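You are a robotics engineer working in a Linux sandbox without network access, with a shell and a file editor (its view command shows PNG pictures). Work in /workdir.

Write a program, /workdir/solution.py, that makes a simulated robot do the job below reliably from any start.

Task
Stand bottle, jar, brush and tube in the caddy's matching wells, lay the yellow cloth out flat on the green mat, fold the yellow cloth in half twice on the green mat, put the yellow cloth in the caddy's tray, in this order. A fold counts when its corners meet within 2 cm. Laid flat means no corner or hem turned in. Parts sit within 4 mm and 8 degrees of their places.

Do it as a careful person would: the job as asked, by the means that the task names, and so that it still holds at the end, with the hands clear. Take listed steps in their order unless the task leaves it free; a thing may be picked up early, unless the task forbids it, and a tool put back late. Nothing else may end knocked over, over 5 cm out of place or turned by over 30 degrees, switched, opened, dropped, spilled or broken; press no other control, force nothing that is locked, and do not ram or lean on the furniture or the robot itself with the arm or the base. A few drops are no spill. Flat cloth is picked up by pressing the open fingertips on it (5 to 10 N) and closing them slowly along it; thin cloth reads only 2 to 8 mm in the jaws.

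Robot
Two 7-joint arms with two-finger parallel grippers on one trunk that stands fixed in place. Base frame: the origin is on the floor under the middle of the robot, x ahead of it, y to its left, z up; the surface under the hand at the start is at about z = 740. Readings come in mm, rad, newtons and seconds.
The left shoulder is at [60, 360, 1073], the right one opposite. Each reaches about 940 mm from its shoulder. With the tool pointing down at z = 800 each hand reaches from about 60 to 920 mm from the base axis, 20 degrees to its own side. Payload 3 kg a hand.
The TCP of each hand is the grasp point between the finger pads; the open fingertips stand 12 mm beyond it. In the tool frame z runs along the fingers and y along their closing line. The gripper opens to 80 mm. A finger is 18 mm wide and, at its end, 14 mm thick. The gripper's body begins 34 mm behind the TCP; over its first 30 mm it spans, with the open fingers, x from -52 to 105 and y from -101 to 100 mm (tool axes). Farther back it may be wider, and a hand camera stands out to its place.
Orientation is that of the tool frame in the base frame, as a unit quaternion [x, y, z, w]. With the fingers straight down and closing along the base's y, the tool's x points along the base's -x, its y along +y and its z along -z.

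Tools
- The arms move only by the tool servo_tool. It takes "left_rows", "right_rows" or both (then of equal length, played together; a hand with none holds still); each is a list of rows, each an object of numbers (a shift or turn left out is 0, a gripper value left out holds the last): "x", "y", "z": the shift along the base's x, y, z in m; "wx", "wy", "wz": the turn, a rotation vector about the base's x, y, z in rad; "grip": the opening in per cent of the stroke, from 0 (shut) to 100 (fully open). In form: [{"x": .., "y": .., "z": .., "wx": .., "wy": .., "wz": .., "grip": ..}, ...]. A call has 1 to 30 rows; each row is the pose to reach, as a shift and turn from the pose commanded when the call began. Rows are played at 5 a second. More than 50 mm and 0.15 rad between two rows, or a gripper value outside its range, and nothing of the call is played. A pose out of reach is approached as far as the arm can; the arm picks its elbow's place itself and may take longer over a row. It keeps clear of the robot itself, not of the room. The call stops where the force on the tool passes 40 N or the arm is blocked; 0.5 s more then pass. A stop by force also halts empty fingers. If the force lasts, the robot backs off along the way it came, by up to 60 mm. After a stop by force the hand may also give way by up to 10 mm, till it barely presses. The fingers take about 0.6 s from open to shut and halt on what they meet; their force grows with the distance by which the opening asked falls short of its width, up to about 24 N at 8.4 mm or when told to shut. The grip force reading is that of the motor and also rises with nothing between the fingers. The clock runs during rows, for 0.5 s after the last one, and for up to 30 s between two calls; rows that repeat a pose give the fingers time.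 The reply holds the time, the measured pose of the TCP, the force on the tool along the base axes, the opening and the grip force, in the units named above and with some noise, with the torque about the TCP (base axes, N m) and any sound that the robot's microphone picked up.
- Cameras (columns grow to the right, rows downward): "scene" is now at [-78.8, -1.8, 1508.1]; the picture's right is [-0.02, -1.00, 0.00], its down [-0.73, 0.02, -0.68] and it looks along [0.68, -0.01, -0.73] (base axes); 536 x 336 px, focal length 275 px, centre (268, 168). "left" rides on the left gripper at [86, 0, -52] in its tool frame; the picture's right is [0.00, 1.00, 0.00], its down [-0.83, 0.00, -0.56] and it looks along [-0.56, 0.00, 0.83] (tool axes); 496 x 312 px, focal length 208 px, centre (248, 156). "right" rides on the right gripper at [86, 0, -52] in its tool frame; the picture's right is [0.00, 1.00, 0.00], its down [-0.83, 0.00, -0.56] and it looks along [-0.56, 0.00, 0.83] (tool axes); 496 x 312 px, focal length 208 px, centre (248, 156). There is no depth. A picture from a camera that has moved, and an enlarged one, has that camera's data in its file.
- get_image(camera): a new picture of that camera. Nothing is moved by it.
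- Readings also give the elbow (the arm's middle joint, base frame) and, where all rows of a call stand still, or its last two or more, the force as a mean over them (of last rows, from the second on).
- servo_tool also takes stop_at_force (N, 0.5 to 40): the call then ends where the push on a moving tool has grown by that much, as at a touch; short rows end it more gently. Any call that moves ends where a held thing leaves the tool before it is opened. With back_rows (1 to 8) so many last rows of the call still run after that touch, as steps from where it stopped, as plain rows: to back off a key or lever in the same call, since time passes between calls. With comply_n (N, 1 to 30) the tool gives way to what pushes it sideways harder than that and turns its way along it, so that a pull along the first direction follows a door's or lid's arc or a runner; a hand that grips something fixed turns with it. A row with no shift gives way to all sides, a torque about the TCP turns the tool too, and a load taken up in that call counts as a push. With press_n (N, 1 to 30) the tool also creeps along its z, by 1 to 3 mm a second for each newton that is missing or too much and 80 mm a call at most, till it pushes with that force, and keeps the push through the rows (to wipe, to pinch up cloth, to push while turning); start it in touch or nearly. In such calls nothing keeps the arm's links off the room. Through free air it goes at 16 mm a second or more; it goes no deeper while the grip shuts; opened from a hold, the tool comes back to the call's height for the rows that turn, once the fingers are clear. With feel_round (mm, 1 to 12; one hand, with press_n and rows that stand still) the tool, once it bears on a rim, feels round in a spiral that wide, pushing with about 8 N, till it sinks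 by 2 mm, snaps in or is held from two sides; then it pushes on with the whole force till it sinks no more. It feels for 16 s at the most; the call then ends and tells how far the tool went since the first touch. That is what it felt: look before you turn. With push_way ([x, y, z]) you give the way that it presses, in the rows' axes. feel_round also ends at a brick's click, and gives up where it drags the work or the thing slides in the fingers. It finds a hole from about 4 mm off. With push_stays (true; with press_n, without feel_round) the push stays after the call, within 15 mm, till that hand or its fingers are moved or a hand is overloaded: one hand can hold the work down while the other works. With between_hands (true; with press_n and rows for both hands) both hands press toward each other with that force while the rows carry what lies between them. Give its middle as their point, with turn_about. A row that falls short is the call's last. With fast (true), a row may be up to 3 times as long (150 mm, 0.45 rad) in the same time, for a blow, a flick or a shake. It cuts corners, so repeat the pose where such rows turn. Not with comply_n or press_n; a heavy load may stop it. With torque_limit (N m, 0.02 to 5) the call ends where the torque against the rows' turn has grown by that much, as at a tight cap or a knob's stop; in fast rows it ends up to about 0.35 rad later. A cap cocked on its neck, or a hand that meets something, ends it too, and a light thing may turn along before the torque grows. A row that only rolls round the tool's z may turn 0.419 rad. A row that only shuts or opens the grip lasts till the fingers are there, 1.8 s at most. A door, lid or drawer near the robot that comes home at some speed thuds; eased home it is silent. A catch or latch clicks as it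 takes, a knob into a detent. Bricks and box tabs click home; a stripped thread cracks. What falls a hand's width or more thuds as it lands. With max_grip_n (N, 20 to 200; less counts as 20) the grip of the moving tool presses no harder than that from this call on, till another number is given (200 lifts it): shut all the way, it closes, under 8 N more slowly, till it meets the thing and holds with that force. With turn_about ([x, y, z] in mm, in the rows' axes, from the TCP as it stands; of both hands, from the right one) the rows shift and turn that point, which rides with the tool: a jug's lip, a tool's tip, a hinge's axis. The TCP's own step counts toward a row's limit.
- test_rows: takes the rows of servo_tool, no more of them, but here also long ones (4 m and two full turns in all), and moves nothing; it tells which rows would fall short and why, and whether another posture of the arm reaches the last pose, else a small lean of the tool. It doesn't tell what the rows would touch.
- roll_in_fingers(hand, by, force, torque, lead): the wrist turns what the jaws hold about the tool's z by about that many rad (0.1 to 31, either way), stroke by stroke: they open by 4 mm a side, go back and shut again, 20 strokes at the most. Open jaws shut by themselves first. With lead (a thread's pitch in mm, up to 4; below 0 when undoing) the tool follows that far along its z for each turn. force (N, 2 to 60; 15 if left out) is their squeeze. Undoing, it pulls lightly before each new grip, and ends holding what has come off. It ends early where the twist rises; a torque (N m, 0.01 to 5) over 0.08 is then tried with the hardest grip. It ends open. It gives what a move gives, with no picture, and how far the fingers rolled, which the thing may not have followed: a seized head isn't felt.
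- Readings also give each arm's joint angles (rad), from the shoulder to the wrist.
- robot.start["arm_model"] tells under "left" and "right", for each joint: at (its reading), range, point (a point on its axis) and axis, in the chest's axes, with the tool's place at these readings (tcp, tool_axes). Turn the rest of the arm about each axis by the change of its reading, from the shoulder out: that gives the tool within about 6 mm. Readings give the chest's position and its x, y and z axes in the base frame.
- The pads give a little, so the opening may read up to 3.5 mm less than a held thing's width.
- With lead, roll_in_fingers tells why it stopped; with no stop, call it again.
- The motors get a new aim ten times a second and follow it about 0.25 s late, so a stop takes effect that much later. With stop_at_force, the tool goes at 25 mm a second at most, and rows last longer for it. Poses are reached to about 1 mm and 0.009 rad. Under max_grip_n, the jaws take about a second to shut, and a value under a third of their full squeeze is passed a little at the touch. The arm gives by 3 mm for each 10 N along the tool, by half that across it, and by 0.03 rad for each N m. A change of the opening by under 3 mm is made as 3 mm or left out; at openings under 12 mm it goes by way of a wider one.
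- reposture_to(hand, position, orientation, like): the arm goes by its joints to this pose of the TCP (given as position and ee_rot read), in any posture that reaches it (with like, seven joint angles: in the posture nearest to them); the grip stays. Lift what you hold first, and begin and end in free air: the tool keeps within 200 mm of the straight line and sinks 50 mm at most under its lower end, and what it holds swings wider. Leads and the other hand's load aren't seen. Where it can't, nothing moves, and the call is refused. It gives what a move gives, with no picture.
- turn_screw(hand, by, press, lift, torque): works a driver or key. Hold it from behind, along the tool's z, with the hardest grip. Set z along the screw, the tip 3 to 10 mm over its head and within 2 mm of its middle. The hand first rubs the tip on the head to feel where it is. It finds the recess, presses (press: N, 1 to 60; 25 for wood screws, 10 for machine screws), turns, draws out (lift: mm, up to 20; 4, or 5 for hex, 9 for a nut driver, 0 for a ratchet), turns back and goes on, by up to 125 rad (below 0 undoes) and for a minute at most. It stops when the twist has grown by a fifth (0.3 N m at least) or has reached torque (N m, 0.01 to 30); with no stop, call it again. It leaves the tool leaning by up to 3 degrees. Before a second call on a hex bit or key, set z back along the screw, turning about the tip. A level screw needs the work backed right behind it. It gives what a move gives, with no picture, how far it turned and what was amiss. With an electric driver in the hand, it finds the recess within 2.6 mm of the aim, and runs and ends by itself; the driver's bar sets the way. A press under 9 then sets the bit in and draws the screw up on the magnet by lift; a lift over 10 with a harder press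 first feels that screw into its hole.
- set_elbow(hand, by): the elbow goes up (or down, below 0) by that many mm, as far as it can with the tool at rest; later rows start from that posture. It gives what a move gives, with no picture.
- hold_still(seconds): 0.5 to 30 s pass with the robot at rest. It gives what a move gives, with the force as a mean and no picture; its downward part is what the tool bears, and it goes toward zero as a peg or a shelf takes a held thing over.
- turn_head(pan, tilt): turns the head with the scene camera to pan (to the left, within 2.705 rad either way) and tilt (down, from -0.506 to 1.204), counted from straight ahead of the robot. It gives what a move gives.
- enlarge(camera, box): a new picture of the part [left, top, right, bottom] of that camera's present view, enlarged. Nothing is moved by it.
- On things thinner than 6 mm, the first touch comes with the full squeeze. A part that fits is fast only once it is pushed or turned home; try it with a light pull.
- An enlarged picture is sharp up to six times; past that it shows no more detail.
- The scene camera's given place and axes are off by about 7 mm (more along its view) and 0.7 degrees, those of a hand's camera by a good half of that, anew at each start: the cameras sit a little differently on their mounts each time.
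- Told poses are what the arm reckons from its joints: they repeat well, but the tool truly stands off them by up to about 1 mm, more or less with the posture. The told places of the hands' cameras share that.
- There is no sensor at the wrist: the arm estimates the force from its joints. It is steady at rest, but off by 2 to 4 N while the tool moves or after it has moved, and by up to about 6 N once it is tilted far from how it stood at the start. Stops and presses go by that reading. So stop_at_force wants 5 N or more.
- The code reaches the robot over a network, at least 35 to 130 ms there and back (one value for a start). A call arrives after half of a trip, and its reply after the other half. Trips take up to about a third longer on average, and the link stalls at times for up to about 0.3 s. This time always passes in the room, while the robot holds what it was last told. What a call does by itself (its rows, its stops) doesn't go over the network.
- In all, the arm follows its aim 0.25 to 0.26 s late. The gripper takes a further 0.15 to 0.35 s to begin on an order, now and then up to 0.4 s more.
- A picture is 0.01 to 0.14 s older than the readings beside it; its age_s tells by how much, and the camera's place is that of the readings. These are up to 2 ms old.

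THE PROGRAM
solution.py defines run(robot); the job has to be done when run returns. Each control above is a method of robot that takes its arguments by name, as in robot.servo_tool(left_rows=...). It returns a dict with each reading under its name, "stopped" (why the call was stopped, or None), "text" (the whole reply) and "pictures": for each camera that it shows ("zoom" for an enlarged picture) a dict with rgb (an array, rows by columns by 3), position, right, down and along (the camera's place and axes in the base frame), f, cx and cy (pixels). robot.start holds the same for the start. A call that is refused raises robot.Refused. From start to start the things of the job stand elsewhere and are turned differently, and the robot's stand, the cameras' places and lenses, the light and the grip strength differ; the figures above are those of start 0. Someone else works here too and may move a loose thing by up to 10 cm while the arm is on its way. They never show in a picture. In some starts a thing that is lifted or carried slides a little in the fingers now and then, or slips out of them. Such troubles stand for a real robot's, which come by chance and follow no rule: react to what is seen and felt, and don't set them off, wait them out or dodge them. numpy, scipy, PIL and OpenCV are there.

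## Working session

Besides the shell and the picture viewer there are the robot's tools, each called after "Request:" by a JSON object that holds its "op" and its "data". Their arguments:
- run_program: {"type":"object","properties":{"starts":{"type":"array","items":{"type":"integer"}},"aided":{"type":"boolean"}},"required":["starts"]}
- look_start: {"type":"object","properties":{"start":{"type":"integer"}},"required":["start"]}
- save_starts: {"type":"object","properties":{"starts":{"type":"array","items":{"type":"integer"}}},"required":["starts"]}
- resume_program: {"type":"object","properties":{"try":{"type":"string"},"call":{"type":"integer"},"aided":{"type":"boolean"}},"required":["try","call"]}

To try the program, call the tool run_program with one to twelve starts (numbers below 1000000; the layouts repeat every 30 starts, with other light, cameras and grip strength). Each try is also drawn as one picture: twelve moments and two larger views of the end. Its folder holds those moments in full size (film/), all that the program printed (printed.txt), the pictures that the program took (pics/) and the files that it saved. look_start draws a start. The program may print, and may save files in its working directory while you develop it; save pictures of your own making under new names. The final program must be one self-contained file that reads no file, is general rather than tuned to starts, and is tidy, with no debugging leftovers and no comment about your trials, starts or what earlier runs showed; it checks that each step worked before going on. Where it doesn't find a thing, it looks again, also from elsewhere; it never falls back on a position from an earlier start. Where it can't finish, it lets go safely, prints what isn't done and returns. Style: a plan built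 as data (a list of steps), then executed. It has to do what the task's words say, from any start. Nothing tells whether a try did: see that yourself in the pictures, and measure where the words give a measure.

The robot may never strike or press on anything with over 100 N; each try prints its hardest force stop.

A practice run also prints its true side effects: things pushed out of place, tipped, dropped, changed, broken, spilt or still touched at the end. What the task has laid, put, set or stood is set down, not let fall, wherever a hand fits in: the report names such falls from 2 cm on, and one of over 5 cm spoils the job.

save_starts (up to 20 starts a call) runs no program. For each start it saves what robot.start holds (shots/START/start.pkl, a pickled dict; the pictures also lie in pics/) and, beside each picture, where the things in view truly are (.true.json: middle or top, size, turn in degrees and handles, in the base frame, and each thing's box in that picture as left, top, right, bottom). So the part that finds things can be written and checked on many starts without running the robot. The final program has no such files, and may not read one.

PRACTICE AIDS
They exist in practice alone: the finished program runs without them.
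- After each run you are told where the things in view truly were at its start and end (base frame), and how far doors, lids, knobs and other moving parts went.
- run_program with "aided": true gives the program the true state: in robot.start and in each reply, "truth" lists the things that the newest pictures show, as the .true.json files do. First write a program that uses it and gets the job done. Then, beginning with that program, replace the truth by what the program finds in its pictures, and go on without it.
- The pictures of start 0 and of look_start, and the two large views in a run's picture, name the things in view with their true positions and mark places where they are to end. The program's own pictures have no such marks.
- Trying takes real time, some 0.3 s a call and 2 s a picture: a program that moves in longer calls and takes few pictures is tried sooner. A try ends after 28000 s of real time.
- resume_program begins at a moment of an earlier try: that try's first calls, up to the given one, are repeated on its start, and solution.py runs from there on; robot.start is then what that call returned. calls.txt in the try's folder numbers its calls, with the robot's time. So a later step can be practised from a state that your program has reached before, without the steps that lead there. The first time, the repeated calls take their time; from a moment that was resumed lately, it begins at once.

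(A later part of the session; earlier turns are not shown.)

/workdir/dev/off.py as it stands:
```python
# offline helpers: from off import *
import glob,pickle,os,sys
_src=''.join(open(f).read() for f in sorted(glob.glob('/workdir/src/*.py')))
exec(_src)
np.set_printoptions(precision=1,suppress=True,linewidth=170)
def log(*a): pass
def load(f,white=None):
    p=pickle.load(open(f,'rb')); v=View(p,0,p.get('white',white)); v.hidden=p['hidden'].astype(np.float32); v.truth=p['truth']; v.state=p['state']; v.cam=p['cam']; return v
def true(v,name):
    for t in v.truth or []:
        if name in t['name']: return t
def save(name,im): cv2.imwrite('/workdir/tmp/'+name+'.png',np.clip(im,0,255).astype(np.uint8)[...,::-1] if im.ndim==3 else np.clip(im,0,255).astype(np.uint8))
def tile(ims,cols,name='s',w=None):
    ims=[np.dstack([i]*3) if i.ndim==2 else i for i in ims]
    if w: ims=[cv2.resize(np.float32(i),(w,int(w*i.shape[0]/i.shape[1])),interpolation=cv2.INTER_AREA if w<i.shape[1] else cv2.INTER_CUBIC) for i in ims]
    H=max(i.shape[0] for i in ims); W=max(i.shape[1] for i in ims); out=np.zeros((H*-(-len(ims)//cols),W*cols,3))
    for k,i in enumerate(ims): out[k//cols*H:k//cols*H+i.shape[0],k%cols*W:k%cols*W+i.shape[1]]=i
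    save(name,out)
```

```bash
cd /workdir && cat src/20_see.py
```

```text
# ---------------------------------------------------------------- the things and how they look

# A tone is the middle and the spread of the three figures of View.tones.
GREEN = (-0.95, -0.55, -0.18), (0.8, 0.17, 0.15)
SLATE = (-0.45, -0.06, 0.08), (0.25, 0.04, 0.04)
BLUE = (-1.0, -0.4, 0.48), (0.6, 0.15, 0.13)
MILKY = (-0.4, -0.02, 0.03), (0.4, 0.05, 0.04)
RED = (-1.45, 0.9, 0.02), (0.6, 0.28, 0.15)
BRISTLE = (-1.7, 0.15, -0.1), (0.6, 0.12, 0.12)
AMBER = (-1.4, 0.25, -0.22), (0.45, 0.11, 0.13)
CHARCOAL = (-1.15, -0.03, 0.07), (0.4, 0.05, 0.06)
PALE_BLUE = (-0.75, -0.29, 0.16), (0.45, 0.08, 0.07)
WHITE = (0.1, -0.01, 0.03), (0.3, 0.05, 0.05)

FLOOR, RIM = 4.0, 22.0
TRAY_HALF = 108.5
CADDY_MIDDLE, CADDY_HALF = (0.0, 35.0), (110.0, 145.0)
ROUND = np.linspace(0, 2 * np.pi, 48, endpoint=False)


@dataclass(frozen=True)
class Item:
    """A round thing that stands upright. Heights count from its foot; its well is given in the tray's frame."""
    name: str
    parts: tuple        # (lower height, upper height, radius, tone), from the foot up
    grip_height: float
    grip_width: tuple
    well: tuple
    well_radius: float

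    @property
    def height(self):
        return self.parts[-1][1]

    @property
    def radius(self):
        return max(part[2] for part in self.parts)


BOTTLE = Item("bottle", ((0, 61, 18.0, MILKY), (72, 88, 10.3, BLUE)), 59, (30, 39), (-83.0, 145.0), 21.6)
JAR = Item("jar", ((0, 32, 21.5, AMBER), (32, 43, 22.0, CHARCOAL)), 40, (38, 47), (-19.2, 145.0), 25.7)
BRUSH = Item("brush", ((0, 36, 13.8, RED), (58, 77, 12.0, BRISTLE)), 47, (14, 31), (41.6, 145.0), 17.7)
TUBE = Item("tube", ((0, 56, 10.7, PALE_BLUE), (56, 69, 11.0, WHITE)), 57, (16, 25), (90.6, 145.0), 14.3)
ITEMS = (BOTTLE, JAR, BRUSH, TUBE)


def circle(centre, radius):
    return np.asarray(centre, float) + radius * np.stack([np.cos(ROUND), np.sin(ROUND), 0 * ROUND], -1)[:, :len(centre)]


def best_cell(score):
    """The column and row of the highest score, and that score."""
    row, column = np.unravel_index(np.argmax(score), score.shape)
    return (column, row), float(score[row, column])


def find_mat(view):
    """The frame of the mat, with u along its length to the robot's right, and its half length and width."""
    grid = Grid(Frame(np.array([700.0, 0.0]), 0.0), 800, 2.0)
    green = ndimage.binary_opening(view.sample(view.likeness(GREEN), grid.points(0)) > 0.1, np.ones((3, 3)))
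    patch = largest_patch(ndimage.binary_closing(green, np.ones((5, 5))))
    if patch.sum() * grid.cell ** 2 < 1e5:
        raise Setback("the green mat is not in sight")
    middle, size, degrees = cv2.minAreaRect(np.argwhere(patch)[:, ::-1].astype(np.float32))
    angle = np.radians(degrees) + (np.pi / 2 if size[1] > size[0] else 0)
    return Frame(grid.place(middle), angle % np.pi - np.pi), np.sort(size)[::-1] * grid.cell / 2


def spot_caddy(view, near):
    """Roughly where the caddy's grey floor shows."""
    grid = Grid(Frame(near, 0.0), 750, 5.0)
    cell, _ = best_cell(cv2.blur(view.sample(view.likeness(SLATE), grid.points(FLOOR)), (35, 35)))
    return grid.place(cell)


def rim_lines(view, grid):
    """Thin light lines at the height of the caddy's rims."""
    points = grid.points(RIM)
    light = view.sample(np.ascontiguousarray(view.tones[..., 0]), points)
    lines = cv2.GaussianBlur(light, (0, 0), 0.6 / grid.cell) - cv2.GaussianBlur(light, (0, 0), 2.5 / grid.cell)
    return np.tanh(lines / 0.12) * ndimage.binary_erosion(view.shows(points), iterations=int(3 / grid.cell))


def caddy_rims():
    side = np.linspace(-TRAY_HALF, TRAY_HALF, 48)
    edges = [np.c_[side, np.full(48, sign * TRAY_HALF)] for sign in (-1, 1)]
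    return np.vstack(edges + [edge[:, ::-1] for edge in edges] + [circle(i.well, i.well_radius) for i in ITEMS])


def turned(points, angle):
    return points @ np.array([[np.cos(angle), np.sin(angle)], [-np.sin(angle), np.cos(angle)]])


def line_strength(lines, grid, points):
    cells = (points - grid.steps[0]) / grid.cell
    return ndimage.map_coordinates(lines, [cells[:, 1], cells[:, 0]], order=1).mean()


def climb(score, start, steps):
    simplex = np.vstack([start, start + np.diag(steps)])
    result = optimize.minimize(lambda x: -score(x), start, method="Nelder-Mead",
                               options={"initial_simplex": simplex, "xatol": 0.002, "fatol": 1e-4})
    return result.x, -result.fun


def find_caddy(view, near):
    """The frame of the caddy's tray, with v towards the wells."""
    grid, rims = Grid(Frame(near, 0.0), 400, 1.0), caddy_rims()
    lines = rim_lines(view, grid)
    broad = cv2.resize(cv2.GaussianBlur(np.maximum(lines, 0), (0, 0), 1.5), (267, 267), interpolation=cv2.INTER_AREA)
    broad -= cv2.GaussianBlur(broad, (0, 0), 3)
    guesses = []
    for angle in np.radians(np.arange(0, 360, 1.5)):
        kernel = np.zeros((141, 141), np.float32)
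        cells = np.round(turned(rims, angle) / 3 + 70).astype(int)
        np.add.at(kernel, (cells[:, 1], cells[:, 0]), 1.0)
        cell, score = best_cell(cv2.filter2D(broad, -1, kernel, borderType=cv2.BORDER_CONSTANT))
        guesses.append((score, 3.0 * cell[0] - 399, 3.0 * cell[1] - 399, angle))
    fits = [climb(lambda x: line_strength(lines, grid, turned(rims, x[2]) + x[:2]), np.array(guess[1:]), [1.5, 1.5, 0.01])
            for guess in sorted(guesses)[-6:]]
    (u, v, angle), strength = max(fits, key=lambda fit: fit[1])
    log("caddy", u, v, angle, strength)  #D
    if strength < 0.17:
        raise Setback("the caddy is not in sight")
    return Frame(grid.frame.at(u, v), wrapped(angle))


def find_well(view, item, caddy, standing):
    """The middle of the item's well, from the rims around it that the standing items leave in sight."""
    for other, foot in standing.items():
        view.hide(np.vstack([circle(foot + h * UP, radius + 1) for *ends, radius, _ in other.parts for h in ends]))
    grid = Grid(Frame(caddy.at(*item.well), caddy.angle), 130, 0.5)
    lines = rim_lines(view, grid)
    rims = caddy_rims() - item.well
    rims = rims[np.linalg.norm(rims, axis=1) < 105]
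    shown = view.shows(grid.frame.at(*rims.T[:, None], RIM)).mean()
    start = max((np.array([u, v, 0.0]) for u in range(-8, 9) for v in range(-8, 9)),
                key=lambda x: line_strength(lines, grid, rims + x[:2]))
    fit, strength = climb(lambda x: line_strength(lines, grid, turned(rims, x[2]) + x[:2]), start, [0.5, 0.5, 0.01])
    log("well", item.name, fit, strength, shown)  #D
    if strength < 0.25 * shown:
        raise Setback(f"the well of the {item.name} is not where it was")
    return grid.frame.at(*fit[:2], FLOOR)


def spot_item(view, item, near, half, foot=FLOOR):
    """Where the item's tones show best, each at its height, and how well they fit there."""
    grid = Grid(Frame(near, 0.0), half, 2.0)
    fit = 1.0
    for low, high, radius, tone in item.parts:
        likeness = view.likeness(tone) * (1 - view.hidden)
        if high == item.height:
            disc = cv2.getStructuringElement(cv2.MORPH_ELLIPSE, (2 * int(radius / 2.4) + 1,) * 2).astype(np.float32)
            fit = fit * cv2.filter2D(view.sample(likeness, grid.points(foot + high)), -1, disc / disc.sum())
        else:
            points = grid.points(foot)
            facing = (view.position - points) * [1, 1, 0]
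            facing /= np.linalg.norm(facing, axis=-1, keepdims=True) + 1e-6
            sides = [facing * np.cos(a) + np.cross(UP, facing) * np.sin(a) for a in (-0.7, 0, 0.7)]
            fit = fit * np.mean([view.sample(likeness, points + radius * side + height * UP)
                                 for side in sides for height in np.linspace(low + 5, high - 5, 5)], 0)
    cell, score = best_cell(fit)
    return grid.place(cell, foot), np.sqrt(max(score, 0))


def item_outline(item, foot, eye):
    """Points on the edges that the item shows to the eye, and the way across each edge."""
    facing = heading(eye - foot)
    points, normals = [], []
    for low, high, radius, tone in item.parts:
        graze = np.arccos(min(radius / max(apart(eye, foot), 1.0), 1.0))
        spots = [(facing + side * graze, h) for side in (-1, 1) for h in np.linspace(low + 2, high - 2, (high - low) // 3)]
        if low == 0:
            spots += [(facing + a, 0) for a in np.linspace(-graze, graze, 14)]
        if high == item.height and tone is not BRISTLE:
            spots += [(a, high) for a in ROUND[::2]]
        normals += [towards(a) for a, _ in spots]
        points += [radius * towards(a) + h * UP for a, h in spots]
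    return foot + np.array(points), np.array(normals)


def fit_item(view, item, foot):
    """The item's foot, to a fraction of a millimetre, from a guess that is right to a few."""
    points, normals = item_outline(item, foot, view.position)
    span = max(0.8, 1.1 * np.linalg.norm(view.position - foot) / view.focal)
    grid = Grid(Frame(np.zeros(2), 0.0), 6, 0.4)
    shifts = grid.points(-TABLE).reshape(-1, 1, 3)
    inner, outer = (view.sample(view.tones, points + shifts + side * span * normals) for side in (-1, 1))
    contrast = np.sqrt(np.linalg.norm((inner - outer) * [1, 2, 2], axis=-1)) * view.shows(points + shifts)
    cell, _ = best_cell(ndimage.gaussian_filter(contrast.mean(1).reshape(len(grid.steps), -1), 1.0))
    return foot + grid.place(cell, -TABLE)
```

```bash
cd /workdir && cat src/30_items.py
```

```text
# ---------------------------------------------------------------- the workplace

def hand_points(p, opening):
    """Points on the gripper's body, camera and fingers in a pose."""
    bar = [(x, y) for x in (-32, 0, 32) for y in np.linspace(-101, 101, 15)]
    stalk = [(x, y) for x in np.linspace(-52, 105, 13) for y in (-22, 0, 22)]
    body = [(x, y, z) for x, y in bar + stalk for z in (-34, -49, -64, -85)]
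    fingers = [(x, side * (opening / 2 + y), z) for x in (-9, 9) for side in (-1, 1)
               for y, z in ((0, FINGERTIP), (14, FINGERTIP), (17, -10), (24, -30))]
    return p[:3] + rotation(p).apply(body), p[:3] + rotation(p).apply(fingers)


def clearance(points, standing):
    """How far the points keep from the items, given as {item: foot}."""
    gaps = [np.maximum(np.linalg.norm(points[:, :2] - foot[:2], axis=1) - radius - 0.5,
                       points[:, 2] - foot[2] - min(high + 8, item.height)).min()
            for item, foot in standing.items() for _, high, radius, _ in item.parts]
    return min(gaps, default=np.inf)


def arm_balls(hand, p):
    """Balls, as middles and radii, that fill the gripper, the wrist and the forearm's end in a pose."""
    wrist = p[:3] - np.outer([110, 160, 210, 260], rotation(p).apply(UP))
    forearm = wrist[2] - np.outer([88, 170], towards(bearing(hand, p))) + np.outer([0, 40], UP)
    gripper = np.vstack(hand_points(p, STROKE))
    return np.vstack([wrist, forearm, gripper]), np.r_[[58] * 4, [85] * 2, [4] * len(gripper)]


def gap_between(poses):
    (lefts, left_radii), (rights, right_radii) = (arm_balls(hand, poses[hand]) for hand in HANDS)
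    return (np.linalg.norm(lefts[:, None] - rights, axis=2) - left_radii[:, None] - right_radii).min()


def parting(p, other):
    """The shift that gives a hand room from the other one, where that is close."""
    return np.clip(240 - apart(p, other), 0, 60) * unit(level(p[:3] - other[:3], 0))


class Bench:
    """The robot at its table, with what it has last seen there."""

    def __init__(self, robot):
        self.arms = Arms(robot)
        self.cameras = Cameras(self.arms)
        self.mat = self.mat_half = self.caddy = None
        self.standing = {}

    def park(self, *hands):
        """Takes the open hands aside; one by one where they cannot go together."""
        for group in (hands, *zip(hands), *zip(hands)):
            with suppress(Setback):
                self._withdraw([hand for hand in group if not self._is_parked(hand)])
        if not all(map(self._is_parked, hands)):
            raise Setback("an arm cannot be taken aside")

    def _is_parked(self, hand):
        return np.linalg.norm(self.arms.position(hand) - PARKING[hand]) < 20

    def _withdraw(self, hands):
        paths = {}
        for hand in hands:
            start = self.arms.pose(hand)
            parted = shifted(start, parting(start, self.arms.position(OTHER[hand])) + max(TABLE + 70 - start[2], 0) * UP)
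            raised = shifted(parted, max(TABLE + 150 - parted[2], 0) * UP)
            paths[hand] = [reaching(hand, parted), reaching(hand, raised), pose(PARKING[hand], 0.0)]
        if paths:
            self.arms.move(paths, opening=dict.fromkeys(paths, STROKE))

    def travel(self, targets, openings=None):
        """Takes empty hands to their poses, over all that stands on the table."""
        paths = {}
        for hand, target in targets.items():
            start, end = self.arms.pose(hand), target.copy()
            if apart(start, end) > 60 or abs(start[5] - end[5]) > 0.5:
                end = shifted(end, parting(end, targets[OTHER[hand]])) if OTHER[hand] in targets else end
                start[2], end[2] = max(start[2], TABLE + 120), max(end[2], TABLE + 120)
            else:
                start[2] = max(start[2], min(end[2], TABLE + 60))
            paths[hand] = [start, end, target]
        self.arms.move(paths, opening=openings or dict.fromkeys(targets, STROKE), dwell=1)

    def room(self, p, opening):
        """How far a hand in this pose keeps from the caddy's rims and the items."""
        points = np.vstack(hand_points(p, opening))
        outside = (np.abs(self.caddy.local(points) - CADDY_MIDDLE) - CADDY_HALF).max(1)
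        inside = TRAY_HALF - 3 - np.abs(self.caddy.local(points)).max(1)
        return min(clearance(points, self.standing), np.max([outside, inside, points[:, 2] - TABLE - RIM], 0).min())

    def nearest_yaw(self, hand, point, yaw, period=2 * np.pi):
        choices = yaw_choices(hand, point, yaw, period)
        if not choices:
            raise Setback(f"the {hand} wrist cannot turn that far")
        return min(choices, key=lambda y: abs(y - self.arms.yaw[hand]))

    def look_round(self):
        """Finds the mat and the caddy, first from the head and then from the hands."""
        self.park(*HANDS)
        for pan in (None, -0.4, 0.4, 0.0):
            if pan is not None:
                self.arms.robot.turn_head(pan=pan, tilt=0.8)
            scene = self.cameras.look("scene")
            try:
                self.mat, self.mat_half = find_mat(scene)
                break
            except Setback:
                continue
        else:
            raise Setback("the green mat is not in sight")
        self._calibrate(RIGHT, self.mat.at(-50, -150, 360), self.mat.angle + np.pi / 2)
        self.survey_mat()
        self.park(RIGHT)
        near = spot_caddy(scene, self.mat.origin)
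        self._calibrate(LEFT, level(near, TABLE + 270) - 50 * self.mat.u, self.mat.angle)
        self.caddy = find_caddy(self.cameras.look(LEFT), near)

    def _calibrate(self, hand, point, yaw):
        for turn in (0.0, 0.6, -0.6, 1.2):
            self.travel({hand: pose(point, yaw + turn)})
            try:
                return self.cameras.calibrate(hand)
            except Setback:
                continue
        raise Setback(f"the {hand} camera does not show the finger pads clearly")

    def survey_mat(self):
        self.travel({RIGHT: pose(self.mat.at(-50, -150, 360), self.mat.angle + np.pi / 2)})
        self.mat, self.mat_half = find_mat(self.cameras.look(RIGHT))
        log("mat", self.mat.origin, np.degrees(self.mat.angle), self.mat_half)  #D

    def survey_caddy(self):
        """Finds the caddy and all items anew; looks from further sides while one of them is missing."""
        found = {}
        for turn in (0.0, -np.pi / 2, np.pi / 2, -np.pi):
            yaw = self.nearest_yaw(LEFT, self.caddy.origin, self.caddy.angle + turn)
            self.travel({LEFT: pose(self.caddy.at(0, 35, 260) - 70 * towards(yaw), yaw)})
            view = self.cameras.look(LEFT)
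            try:
                self.caddy = find_caddy(view, self.caddy.origin)
            except Setback:
                continue
            for item in ITEMS:
                foot, score = spot_item(view, item, self.caddy.origin, 300)
                log(" spot", item.name, self.caddy.local(foot), score)  #D
                if score > max(0.33, found.get(item, (None, 0))[1]):
                    found[item] = foot, score
            if len(found) == len(ITEMS):
                break
        self.standing = {item: foot for item, (foot, _) in found.items()}


# ---------------------------------------------------------------- standing the items in their wells

class Stowing:
    """Moves the items from where they stand into their wells, with the left hand."""

    def __init__(self, bench):
        self.bench, self.arms, self.cameras = bench, bench.arms, bench.cameras

    def well_of(self, item):
        return self.bench.caddy.at(*item.well, FLOOR)

    def stand(self, item):
        self.bench.survey_caddy()
        if item not in self.bench.standing:
            raise Setback(f"the {item.name} is not seen standing anywhere")
        others = {other: foot for other, foot in self.bench.standing.items() if other is not item}
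        foot = self.bench.standing[item]
        if apart(foot, self.well_of(item)) > 9:
            attitude = self._attitude(item, foot, others)
            foot = self._inspect(item, foot, attitude)
            self._pick(item, foot, attitude)
            self._carry(item, foot, attitude, others)
            self._seat(item, attitude, others)

    def check(self, item):
        self.bench.survey_caddy()
        if item not in self.bench.standing or apart(self.bench.standing[item], self.well_of(item)) > 9:
            raise Setback(f"the {item.name} does not stand in its well")

    @staticmethod
    def _opening(item):
        return 2 * item.radius + 20

    @staticmethod
    def _grip(item, foot, attitude):
        return np.r_[foot + item.grip_height * UP, attitude]

    def _attitude(self, item, foot, others):
        """The turn and lean of the hand that keep it clear of the other items, at both ends of the way."""
        well = self.well_of(item)
        ranked = []
        for yaw in yaw_choices(LEFT, well, self.bench.caddy.angle, np.pi / 12):
            for lean in (0.0, 0.26, -0.26, 0.45, -0.45):
                attitude = pose(well, yaw, lean, yaw)[3:]
                gaps = []
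                for place in (foot, well):
                    body, fingers = hand_points(self._grip(item, place, attitude), self._opening(item))
                    gaps += [clearance(np.vstack([body, fingers]), others), body[:, 2].min() - TABLE - RIM,
                             clearance(body, {item: place}) + 8]
                if within_reach(LEFT, self._grip(item, foot, attitude)):
                    ranked.append((min(*gaps, 10) - 4 * abs(lean) - 0.7 * abs(yaw - self.bench.caddy.angle), attitude))
        if not ranked or max(rank for rank, _ in ranked) < -1:
            raise Setback(f"there is no room to grip the {item.name}")
        log("attitude", item.name, *max(ranked, key=lambda entry: entry[0]))  #D
        return max(ranked, key=lambda entry: entry[0])[1]

    def _inspect(self, item, near, attitude):
        """Hovers over the item and measures its place; follows it if it has been moved."""
        for _ in range(3):
            self.bench.travel({LEFT: np.r_[level(near, TABLE + 122), attitude]})
            view = self.cameras.look(LEFT)
            foot, score = spot_item(view, item, near, 130)
            log(" hover", item.name, foot - near, score)  #D
            if score < 0.3 or apart(foot, near) > 15:
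                raise Setback(f"the {item.name} is no longer where it stood")
            foot = fit_item(view, item, foot)
            log(" fit", foot, true(item.name))  #D
            return foot

    def _pick(self, item, foot, attitude):
        grip = self._grip(item, foot, attitude)
        self.arms.move({LEFT: [np.r_[level(foot, TABLE + 122), attitude], grip]}, step=25,
                       opening={LEFT: self._opening(item)})
        self.arms.jaws({LEFT: [0, 0]})
        log(" grip", self.arms.width(LEFT), self.arms.squeeze(LEFT))  #D
        if not item.grip_width[0] < self.arms.width(LEFT) < item.grip_width[1]:
            raise Setback(f"the jaws did not close on the {item.name}")

    def _carry(self, item, foot, attitude, others):
        """Carries the item just over the rims, round the others where they are in the way."""
        start, end = (level(place, TABLE + RIM + 7) for place in (foot, self.well_of(item)))
        body, fingers = hand_points(self._grip(item, start, attitude), 2 * item.radius)
        load = np.vstack([body[::4], fingers, circle(start, item.radius)]) - start

        def is_free(way):
            places = [a + t * (b - a) for a, b in zip(way, way[1:]) for t in np.linspace(0, 1, 16)]
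            return clearance(np.vstack([load + place for place in places]), others) > 7

        detours = [level(self.bench.caddy.at(u, v), start[2]) for u in range(-90, 91, 15) for v in range(-60, 106, 15)]
        ways = [[start, end]] + [[start, via, end] for via in sorted(detours, key=lambda p: apart(start, p) + apart(p, end))]
        way = next(filter(is_free, ways), [start + 75 * UP, end + 75 * UP, end])
        log(" way", np.array(way))  #D
        self.arms.move({LEFT: [self._grip(item, place, attitude) for place in way]}, step=25, gently=True)

    def _seat(self, item, attitude, others):
        view = self.cameras.look(LEFT)
        log(" carried", self.arms.position(LEFT), true(item.name))  #D
        well = find_well(view, item, self.bench.caddy, {**others, item: self.arms.position(LEFT) - item.grip_height * UP})
        self.arms.move({LEFT: self._grip(item, level(well, TABLE + RIM + 5), attitude)}, step=15)
        stop = self.arms.move({LEFT: self._grip(item, well - 4 * UP, attitude)}, step=5, stop_at_force=6, may_stop=True)
        log(" down", self.arms.position(LEFT)[2] - TABLE - FLOOR - item.grip_height, self.arms.force(LEFT), stop)  #D
        self.arms.jaws({LEFT: self.arms.width(LEFT) + 16})
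        self.arms.move({LEFT: np.r_[level(well, TABLE + 122), attitude]}, step=25)
```

```bash
cd /workdir && cat dev/dbg.py dev/x_cloth.py dev/sum.py dev/vo.py dev/build.sh; ls dev runs
```

```text
import pickle, os, sys
LOG=open('log.txt','w'); SHOTS=[]; DBG={'truth':None,'n':0}
def log(*a): print(*[np.round(x,1).tolist() if isinstance(x,np.ndarray) else round(float(x),2) if isinstance(x,(float,np.floating)) else x for x in a],file=LOG,flush=True)
CALLS=open('trace.txt','w')
def trace(arms,rows,options):
    R=arms.readings
    print(R['time'],len(next(iter(rows.values()))),options or '',*[f"{h[0]} {R[h+'_position']} F{R[h+'_wrist_force']} w{R[h+'_gripper_width']} g{R[h+'_grip_force']}" for h in rows],R['stopped'] or '',file=CALLS,flush=True)
    if R['stopped']: log('STOP',R['time'],R['stopped'][:90])
    elif 'short' in R['text']: log('TEXT',R['time'],[l for l in R['text'].splitlines() if 'short' in l][0][:250])
def keep(arms,camera,view):
    DBG['n']+=1; os.makedirs('views',exist_ok=True)
    pickle.dump(dict(rgb=view.rgb.astype(np.uint8),hidden=view.hidden>0,position=view.position,right=view.axes[0],down=view.axes[1],along=view.axes[2],f=view.focal,cx=view.centre[0],cy=view.centre[1],white=view.white,cam=camera,truth=DBG['truth'],
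        state={k:v for k,v in arms.readings.items() if k not in('pictures','text','arm_model')}),open('views/%03d.pkl'%DBG['n'],'wb'))
class Spy:
    def __init__(s,r): s._r=r; s.start=r.start; s.Refused=r.Refused; DBG['truth']=r.start.get('truth')
    def __getattr__(s,k):
        f=getattr(s._r,k)
        def g(**a):
            rep=f(**a)
            if k in('get_image','enlarge'): DBG['truth']=rep.get('truth')
            return rep
        return g
def true(name):
    t=_true(name)
    return t if t is None or 'cloth' in name or 'tray' in name else {k:t[k] for k in('centre','tilt','yaw')}
def _true(name):
    for t in DBG['truth'] or []:
        if name in t['name']: return t
def true_cloth(mat,tag=''):
    t=true('yellow cloth')
    if t: c=np.array(t['own_corners']); log('  TRUE',tag,'#%d'%DBG['n'],np.c_[mat.local(c),c[:,2]-740].round().astype(int).tolist(),t['lies_open'],t['top_z']-740); return c
def save(name,im): cv2.imwrite(name+'.png',np.clip(im,0,255).astype(np.uint8)[...,::-1] if im.ndim==3 else np.clip(im,0,255).astype(np.uint8))
import traceback
def meet(tc):
    d=np.linalg.norm(tc[:,None]-tc[None],axis=2); return np.sort([d[i,j] for i in range(4) for j in range(i)]).round()
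def shape(f):
    m=f.bench.mat; t=true('yellow cloth'); tc=np.array(t['own_corners']) if t else None
    try: c=f.cloth.quadrilateral()
    except Setback: log(' shape none',round(f.cloth.area/100)); return
    c=np.roll(c,-np.argmin(c@(m.u+m.v)),0)
    off=np.linalg.norm(c[:,None,:2]-tc[None,:,:2],axis=2).min(1) if t else np.zeros(0)
    log(' shape',m.local(c).round(),'sides',np.linalg.norm(c-np.roll(c,-1,0),axis=1).round(),'stray',round(f.cloth.strays(c)),'gaps',f.cloth.gaps(c).round(),'trueoff',off.round(),'meet',meet(tc) if t else [],'area',round(f.cloth.area/100))
def setback(name,e):
    log('SETBACK',DBG['bench'].arms.readings['time'],name[:22],':',str(e)[:70],[fr.name for fr in traceback.extract_tb(sys.exc_info()[2])][1:4])
def done(name,arms): log('DONE',arms.readings['time'],name)
def prepare(robot):
    DBG['sid']=start_id(robot); globals().update(VARIANT(DBG['sid'])); log('VARIANT',DBG['sid'],VARIANT(DBG['sid'])); return Spy(robot)
def trimmed(plan,bench,folding):
    DBG['bench']=bench
    return [s for s in plan if (ITEMS_TOO or 'stand' not in s.name) and (CLOTH_TOO or 'cloth' not in s.name)]
def swing_test(f,samples):
    if not SWING or DBG.get('swung'): return
    DBG['swung']=1; f.arms.follow({h:p[:3] for h,p in samples.items()},fast=True); log('SWING t0',f.arms.readings['time'])
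    for k in range(10):
        r=f.arms.robot.get_image(camera='scene'); t=true('yellow cloth')
        if t: c=np.array(t['own_corners']); c=c[np.argsort(c[:,2])[:2]]; log('SWING',r.get('time'),f.bench.mat.local(c)[:,1].round(),(c[:,2]-740).round())
    f.arms.move({h:p[0] for h,p in samples.items()},step=15,gently=True); f.arms.rest(3.0)
SWING=False; ITEMS_TOO=True; CLOTH_TOO=True
def VARIANT(s): return {}
ITEMS_TOO=False; TIME_LIMIT=380
def VARIANT(s):
    return {'CREASE_OPENING':[50.,40.,60.][s%3]}
# dev/sum.py RUN [starts]: one line per attempt
import sys,re,glob,ast
run=sys.argv[1]
dirs=[f'/workdir/runs/{run}_start{s}' for s in sys.argv[2:]] or sorted(glob.glob(f'/workdir/runs/{run}_*'),key=lambda d:int(re.findall(r'start(\d+)',d)[0]))
N=lambda t:re.sub(r'\.0\b','',t).replace(', ',',')
SHORT={'lay the cloth out flat':'flat','fold the cloth in half again':'FOLD2','fold the cloth in half':'FOLD1','put the cloth':'TRAY'}
for d in dirs:
    print('==',d.split('_',1)[1]); o=[]
    for l in open(d+'/log.txt'):
        w=l.split()
        if l.startswith(' pinch'): o.append(w[1][0].upper()+('%.1f'%float(w[-3]) if w[-1]=='OK' else 'x')+('!' if w[-1]=='OK' and float(w[-2])<12 else ''))
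        elif l.startswith(' stretch'): o.append('s%.0f'%float(w[2]))
        elif l.startswith('ACT'): o.append(w[1].upper())
        elif l.startswith('STOP') and '40 N' in l: o.append('**40N@'+w[1])
        elif 'TRUE survey' in l or 'TRUE intray' in l: o.append('o'+w[-2]+w[2])
        elif l.startswith(' shape ['):
            g=dict(re.findall(r'(sides|stray|gaps|trueoff|meet|area) (\[.*?\]|\d+)',N(l))); a=int(g['area']); m=ast.literal_eval(g['meet']) or [0]*6
            if a>700: o.append(f"st{g['stray']} g{g['gaps']} t{g['trueoff']} a{a}")
            elif m[1]<70 and m[2]>200: o.append(N(f"m{m[:2]} {g['sides']} st{g['stray']} g{g['gaps']}"))
            elif m[5]<90 and a>150: o.append(N(f"m{m} {g['sides']} st{g['stray']} g{g['gaps']}"))
        elif l.startswith('SETBACK'):
            why=l.split(' : ')[1].strip().replace("'",'')
            if re.search(r'\[check_',why) and not o: continue
            print('  ',*o,'|',round(float(w[1])),'' if re.search(r'\[check_',why) else N(why)[:100]); o=[]
        elif l.startswith('DONE') and 'find' not in l: print('  ',*o,'| DONE',round(float(w[1])),next((v for k,v in SHORT.items() if k in l),' '.join(w[4:5]))); o=[]
    if o: print('  ',*o)
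# dev/vo.py RUN cols width half[:u:v] start:n,n ...  top-down redraws with true corners
import sys,re; sys.path.insert(0,'/workdir/dev')
from off import *
run,cols,w=sys.argv[1],int(sys.argv[2]),int(sys.argv[3]); o=[*map(float,sys.argv[4].split(':'))]; ims=[]
for a in sys.argv[5:]:
    s,ns=a.split(':'); d=glob.glob(f'/workdir/runs/{run}_start{s}')[0]
    mo=np.array(re.findall(r'^mat \[([-\d.]+), ([-\d.]+)',open(d+'/log.txt').read(),re.M)[-1],float)
    for n in ns.split(','):
        v=load(d+'/views/%03d.pkl'%int(n)); t=true(v,'yellow cloth')
        F=Frame(Frame(mo,-np.pi/4).at(*o[1:3]) if len(o)>1 else np.array(t['centre']),-np.pi/4); k=2*o[0]/w
        im=np.ascontiguousarray(np.clip(v.sample(v.rgb,Grid(F,o[0],k).points(2))[::-1]*1.2,0,255).astype(np.uint8))
        if t:
            for p in F.local(np.array(t['own_corners'])): cv2.circle(im,(int((p[0]+o[0])/k),int((o[0]-p[1])/k)),3,(255,0,0),1)
        cv2.putText(im,f"{s} #{n}",(4,16),0,.55,(255,0,255),2); ims.append(im)
tile(ims,cols,w=w)
#!/bin/bash
# dev/build.sh [extra.py]: dev build (with logging);  dev/build.sh final : clean build
cd /workdir
if [ "$1" = final ]; then cat src/*.py | grep -v '#D$' > solution.py
else cat src/*.py dev/dbg.py dev/ids.py "$@" > solution.py; fi
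python -m py_compile solution.py
dev:
arms.py
base0.py
build.sh
chain.py
dbg.py
ids.py
ik.py
last.sh
lib1.py
lib2.py
mock.py
mock_script.py
off.py
pads.py
pushed.py
sheet.py
sum.py
vo.py
vs.py
vt.py
x_cloth.py
x_data.py
x_items.py
x_lib.py
x_unfold.py

runs:
003_start0
004_start0
005_start0
006_start0
006_start2
006_start4
006_start5
007_start0
007_start10
007_start2
007_start4
007_start5
007_start9
008_start0
008_start10
008_start2
008_start4
008_start5
008_start9
009_start0
009_start2
009_start5
010_start0
010_start2
010_start4
010_start5
010_start9
011_start0
011_start2
011_start4
011_start9
012_start0
013_start0
014_start0
015_start0
015_start1
015_start10
015_start17
015_start24
015_start3
015_start5
015_start8
016_start0
016_start1
016_start2
016_start8
017_start0
017_start1
017_start4
017_start5
017_start8
017_start9
018_start0
018_start1
018_start10
018_start11
018_start12
018_start14
018_start8
018_start9
019_start0
019_start1
019_start10
019_start11
019_start12
019_start14
019_start8
019_start9
020_start0
020_start1
020_start10
020_start11
020_start12
020_start14
020_start17
020_start3
020_start8
020_start9
021_start0
021_start1
021_start10
021_start11
021_start12
021_start14
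021_start17
021_start3
021_start8
021_start9
022_start0
022_start1
022_start10
022_start12
022_start17
022_start2
022_start3
022_start4
022_start5
022_start7
022_start8
022_start9
023_start0
023_start1
023_start10
023_start12
023_start17
023_start2
023_start3
023_start4
023_start5
023_start7
023_start8
023_start9
```

```bash
cd /workdir && python dev/sum.py 023 | cut -c1-220 | uniq | awk '{k=$0; gsub(/[0-9]+/,"",k); if(k!=p)print; p=k}' | head -130; grep -h TEXT runs/023_*/log.txt | cut -c1-260 | sed 's/TEXT [0-9.]*//' | sort | uniq -c | sort -rn | head
```

```text
== start0
   o0.21#9 SPREAD R2.0 L2.4 s302 R2.2 s186 o0.51#22 | 110 
   NEAR L2.0 R2.4 s245 o0.93#29 st8 g[6,2,5,7] t[9,2,6,12] a820 | DONE 149 flat
   L2.4 R2.4 o0.5#36 m[7,11] [304,144,290,146] st9 g[8,5,1,3] | DONE 185 FOLD1
   R2.8 o0.26#42 m[9,15,17,23,25,36] [153,156,160,155] st8 g[3,5,4,2] | DONE 216 FOLD2
   R2.8 o0.23#47 m[12,25,28,29,33,43] [150,174,148,151] st43 g[44,17,14,6] | 245 
   o0.23#49 m[12,25,28,29,33,43] [138,177,173,158] st31 g[35,10,23,7] | 250 
   SPREAD | 254 the cloth could not be pinched up [lay_out,find_an_edge,take_hem]
   o0.23#55 m[12,25,28,29,33,43] [142,177,170,158] st33 g[40,10,22,7] | 259 
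   SPREAD | 259 the cloth could not be pinched up [lay_out,find_an_edge,take_hem]
   o0.23#57 m[12,25,28,29,33,43] [140,176,171,160] st33 g[37,10,22,7] | 264 
   SPREAD | 264 the cloth could not be pinched up [lay_out,find_an_edge,take_hem]
   o0.23#59 m[12,25,28,29,33,43] [141,177,171,159] st33 g[39,10,22,8] | 269 
   SPREAD | 269 the cloth could not be pinched up [lay_out,find_an_edge,take_hem]
   o0.23#61 m[12,25,28,29,33,43] [144,176,169,160] st33 g[40,10,22,7] | 275 
   SPREAD | 275 the cloth could not be pinched up [lay_out,find_an_edge,take_hem]
   o0.23#63 m[12,25,28,29,33,43] [144,177,169,158] st32 g[40,10,21,7] | 280 
   SPREAD | 280 the cloth could not be pinched up [lay_out,find_an_edge,take_hem]
   o0.23#65 m[12,25,28,29,33,43] [140,176,171,158] st31 g[38,10,21,7] | 285 
   SPREAD | 285 the cloth could not be pinched up [lay_out,find_an_edge,take_hem]
   o0.23#67 m[12,25,28,29,33,43] [142,177,171,159] st33 g[40,10,23,7] | 290 
   SPREAD | 290 the cloth could not be pinched up [lay_out,find_an_edge,take_hem]
   o0.23#69 m[12,25,28,29,33,43] [139,176,171,160] st32 g[36,10,22,7] | 295 
   SPREAD | 295 the cloth could not be pinched up [lay_out,find_an_edge,take_hem]
   o0.23#71 m[12,25,28,29,33,43] [139,176,172,159] st32 g[36,10,22,7] | 301 
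   SPREAD | 301 the cloth could not be pinched up [lay_out,find_an_edge,take_hem]
   o0.23#73 m[12,25,28,29,33,43] [140,176,171,160] st33 g[35,10,21,7] | 307 
   SPREAD | 307 the cloth could not be pinched up [lay_out,find_an_edge,take_hem]
   o0.23#75 m[12,25,28,29,33,43] [139,178,172,158] st32 g[38,10,23,7] | 312 
   SPREAD | 312 the cloth could not be pinched up [lay_out,find_an_edge,take_hem]
   o0.23#77 m[12,25,28,29,33,43] [142,176,169,160] st33 g[37,11,21,7] | 318 
   SPREAD | 318 the cloth could not be pinched up [lay_out,find_an_edge,take_hem]
   o0.23#79 m[12,25,28,29,33,43] [138,177,172,159] st32 g[35,10,22,7] | 323 
   SPREAD | 323 the cloth could not be pinched up [lay_out,find_an_edge,take_hem]
   o0.23#81 m[12,25,28,29,33,43] [140,177,171,158] st31 g[38,11,22,7] | 329 
   SPREAD | 329 the cloth could not be pinched up [lay_out,find_an_edge,take_hem]
   o0.23#83 m[12,25,28,29,33,43] [140,177,171,159] st32 g[37,11,21,7] | 335 
   SPREAD | 335 the cloth could not be pinched up [lay_out,find_an_edge,take_hem]
   o0.23#85 m[12,25,28,29,33,43] [141,177,171,159] st32 g[39,10,23,7] | 341 
   SPREAD | 341 the cloth could not be pinched up [lay_out,find_an_edge,take_hem]
   o0.23#87 m[12,25,28,29,33,43] [140,177,171,159] st32 g[38,10,22,7] | 347 
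   SPREAD | 347 the cloth could not be pinched up [lay_out,find_an_edge,take_hem]
   o0.23#89 m[12,25,28,29,33,43] [141,177,170,158] st32 g[39,10,22,7] | 352 
   SPREAD | 352 the cloth could not be pinched up [lay_out,find_an_edge,take_hem]
   o0.23#91 m[12,25,28,29,33,43] [140,178,171,159] st32 g[37,9,23,7] | 358 
   SPREAD | 358 the cloth could not be pinched up [lay_out,find_an_edge,take_hem]
   o0.23#93 m[12,25,28,29,33,43] [142,178,171,158] st33 g[40,10,23,7] | 363 
   SPREAD | 363 the cloth could not be pinched up [lay_out,find_an_edge,take_hem]
   o0.23#95 m[12,25,28,29,33,43] [140,177,171,159] st32 g[38,10,23,7] | 369 
   SPREAD | 369 the cloth could not be pinched up [lay_out,find_an_edge,take_hem]
   o0.23#97 m[12,25,28,29,33,43] [139,177,171,159] st33 g[37,10,21,7] | 375 
   SPREAD | 375 the cloth could not be pinched up [lay_out,find_an_edge,take_hem]
   o0.23#99 m[12,25,28,29,33,43] [137,176,172,160] st33 g[34,10,22,7] | 380 
== start1
   o0.21#9 SPREAD R1.8 L2.4 s311 Rx Rx R2.2 s205 o0.68#26 | 136 
   NEAR L2.2 R2.4 s238 o0.96#33 st11 g[2,6,4,2] t[12,7,6,7] a843 | DONE 175 flat
   L2.4 R2.4 o0.5#40 m[6,8] [296,148,299,146] st7 g[3,3,2,1] | DONE 210 FOLD1
   R2.2 o0.26#46 | 241 
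   o0.26#48 | 242 
   SPREAD R2.2 L2.6 s342 Rx R2.0 s226 o0.75#65 | 344 
   SPREAD R1.8 L6.8 s286 R2.0 s233 o0.5#78 | 434 
== start2
   o0.21#9 SPREAD R2.0 L2.3 s275 R2.0 s244 o0.45#22 | 116 
   SPREAD R2.6 L1.4 s348 R2.3 | 191 stopped in row 9 (left hand): the held thing left the tool; the comman [lay_out,trail_side,hang]
   o0.21#33 | 209 
   SPREAD R2.3 L2.3 s272 R2.0 s270 o0.8#46 st37 g[15,38,41,0] t[16,55,126,6] a702 | 308 
   TURN L2.3 Rx R2.3 s231 o0.65#55 | 360 
   SPREAD R1.7 | 382 an arm fell short of its aim [lay_out,find_an_edge,trail_lowest_corner]
   o0.19#58 | 408 
== start3
   o0.21#9 SPREAD R2.6 L2.2 s295 R2.1 s280 o0.64#22 | 117 
   SPREAD R2.4 L2.6 s334 R2.4 s245 o0.68#35 | 214 
   NEAR L2.7 Rx R2.2 s215 | 251 an arm fell short of its aim [lay_out,throw_flat,flick]
   o0.24#43 m[39,46] [256,79,249,111] st19 g[10,23,16,18] | 273 
   SPREAD | 276 an arm fell short of its aim [lay_out,find_an_edge,take_hem]
   o0.24#45 m[39,46] [257,78,248,111] st18 g[10,22,16,18] | 283 
   SPREAD | 286 an arm fell short of its aim [lay_out,find_an_edge,take_hem]
   o0.24#47 m[39,46] [248,79,251,110] st22 g[12,23,12,21] | 291 
   SPREAD | 294 an arm fell short of its aim [lay_out,find_an_edge,take_hem]
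   o0.24#49 m[39,46] [241,78,256,111] st22 g[13,22,16,21] | 300 
   SPREAD | 302 an arm fell short of its aim [lay_out,find_an_edge,take_hem]
   o0.24#51 m[39,46] [257,76,248,111] st17 g[12,22,14,18] | 308 
   SPREAD | 310 an arm fell short of its aim [lay_out,find_an_edge,take_hem]
   o0.24#53 m[39,46] [256,78,248,111] st18 g[12,23,15,18] | 316 
   SPREAD | 319 an arm fell short of its aim [lay_out,find_an_edge,take_hem]
   o0.24#55 m[39,46] [243,78,254,112] st24 g[14,22,14,22] | 324 
   SPREAD | 328 an arm fell short of its aim [lay_out,find_an_edge,take_hem]
   o0.24#57 m[39,46] [241,78,256,111] st23 g[12,21,16,21] | 334 
   SPREAD | 337 an arm fell short of its aim [lay_out,find_an_edge,take_hem]
   o0.24#59 m[39,46] [242,79,254,111] st23 g[13,22,15,21] | 342 
   SPREAD | 345 an arm fell short of its aim [lay_out,find_an_edge,take_hem]
   o0.24#61 m[39,46] [259,79,247,111] st19 g[9,23,15,17] | 350 
   SPREAD | 353 an arm fell short of its aim [lay_out,find_an_edge,take_hem]
   o0.24#63 m[39,46] [242,80,255,111] st22 g[13,22,16,20] | 359 
   SPREAD | 362 an arm fell short of its aim [lay_out,find_an_edge,take_hem]
   o0.24#65 m[39,46] [257,77,247,111] st17 g[11,22,15,18] | 367 
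   SPREAD | 370 an arm fell short of its aim [lay_out,find_an_edge,take_hem]
   o0.24#67 m[39,46] [242,79,255,111] st23 g[13,23,15,21] | 376 
   SPREAD | 379 an arm fell short of its aim [lay_out,find_an_edge,take_hem]
   o0.24#69 m[39,46] [254,76,248,112] st18 g[14,22,14,19] | 385 
== start4
   o0.21#9 SPREAD R2.1 L2.3 s312 R2.1 s224 o0.56#22 | 114 
   SPREAD R2.1 L2.1 s336 R2.5 s194 o0.64#35 | 204 
   NEAR L2.1 R2.1 s241 o0.75#42 | 242 
   NEAR L2.3 Rx R2.1 s238 o0.96#51 st17 g[1,8,13,9] t[4,7,10,16] a856 | 290 
   SIDE L1.9 R2.5 | 304 stopped in row 3 (left hand): the held thing left the tool; the comman [lay_out,throw_flat,hang]
   o0.92#56 st15 g[3,11,12,1] t[14,9,9,11] a818 | 316 
   TURN L2.5 Rx R2.1 s227 o0.69#65 | 365 
   SPREAD | 368 an arm fell short of its aim [lay_out,find_an_edge,take_hem]
   o0.69#67 | 373 
   SPREAD | 376 an arm fell short of its aim [lay_out,find_an_edge,take_hem]
   o0.69#69 | 381 
== start5
   o0.21#9 SPREAD R2.0 L2.6 s288 Rx R2.4 s205 o0.65#24 | 125 
   NEAR Lx R2.5 Lx Lx L2.3 s221 o0.93#37 st30 g[5,1,43,6] t[6,3,80,10] a829 | 197 
   SIDE L2.6 Rx R2.2 s231 o0.95#46 st24 g[10,2,13,34] t[14,4,6,73] a828 | 250 
   TURN L2.5 R2.2 s237 o0.64#53 | 287 
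   SPREAD R2.4 Lx L2.8 s316 R1.9 s250 o0.5#68 | 387 
== start7
   o0.21#9 SPREAD R2.4 L3.6 s292 R2.0 s223 o0.67#22 | 116 
   NEAR L2.0 R2.2 s231 o0.91#29 st30 g[0,1,37,8] t[1,19,73,6] a783 | 156 
   SIDE L2.0 R2.1 s247 o0.94#36 st21 g[6,1,10,29] t[11,7,5,45] a810 | 198 
   TURN L2.0 R1.7 s249 o0.77#43 | 238 
   NEAR L2.2 R2.2 s230 o0.95#50 st10 g[1,1,2,1] t[8,1,2,3] a826 | DONE 279 flat
   L2.2 R2.2 o0.51#57 m[8,12] [302,142,296,146] st8 g[7,4,2,0] | DONE 317 FOLD1
   R2.0 o0.26#63 m[18,20,28,29,46,54] [172,170,138,142] st17 g[6,18,9,8] | DONE 348 FOLD2
   R2.9 o0.26#68 m[17,50,52,55,60,67] [151,142,185,169] st33 g[28,16,1,31] | 381 
   o0.26#70 m[17,50,52,55,60,67] [169,148,189,162] st38 g[33,21,6,26] | 386 
== start8
   o0.21#9 SPREAD R1.9 L2.4 s274 R1.9 s241 o0.45#22 | 115 
      6  right hand out of reach, approached as far as the arm can: row 7 (row 7: joint 1 at its end (1 is at the shoulder); short by 9.0 mm and 0.017 rad)
      4  right hand out of reach, approached as far as the arm can: row 7 (row 7: joint 1 at its end (1 is at the shoulder); short by 10.0 mm and 0.017 rad)
      3  right hand out of reach, approached as far as the arm can: row 7 (row 7: joint 1 at its end (1 is at the shoulder); short by 11.0 mm and 0.017 rad)
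      2  right hand out of reach, approached as far as the arm can: row 8 (row 8: joint 1 at its end (1 is at the shoulder); short by 8.0 mm and 0.035 rad)
      2  right hand out of reach, approached as far as the arm can: row 3 (row 3: joint 1, 7 at its end (1 is at the shoulder); short by 0.0 mm and 0.0 rad)
      2  right hand out of reach, approached as far as the arm can: row 2 (row 2: joint 1, 7 at its end (1 is at the shoulder); short by 0.0 mm and 0.0 rad)
      1  right hand out of reach, approached as far as the arm can: row 8 (row 8: joint 1 at its end (1 is at the shoulder); short by 7.0 mm and 0.035 rad)
      1  right hand out of reach, approached as far as the arm can: row 8 (row 8: joint 1 at its end (1 is at the shoulder); short by 6.0 mm and 0.017 rad)
      1  right hand out of reach, approached as far as the arm can: row 8 (row 8: joint 1 at its end (1 is at the shoulder); short by 39.0 mm and 0.0 rad)
      1  right hand out of reach, approached as far as the arm can: row 8 (row 8: joint 1 at its end (1 is at the shoulder); short by 38.0 mm and 0.0 rad)
```

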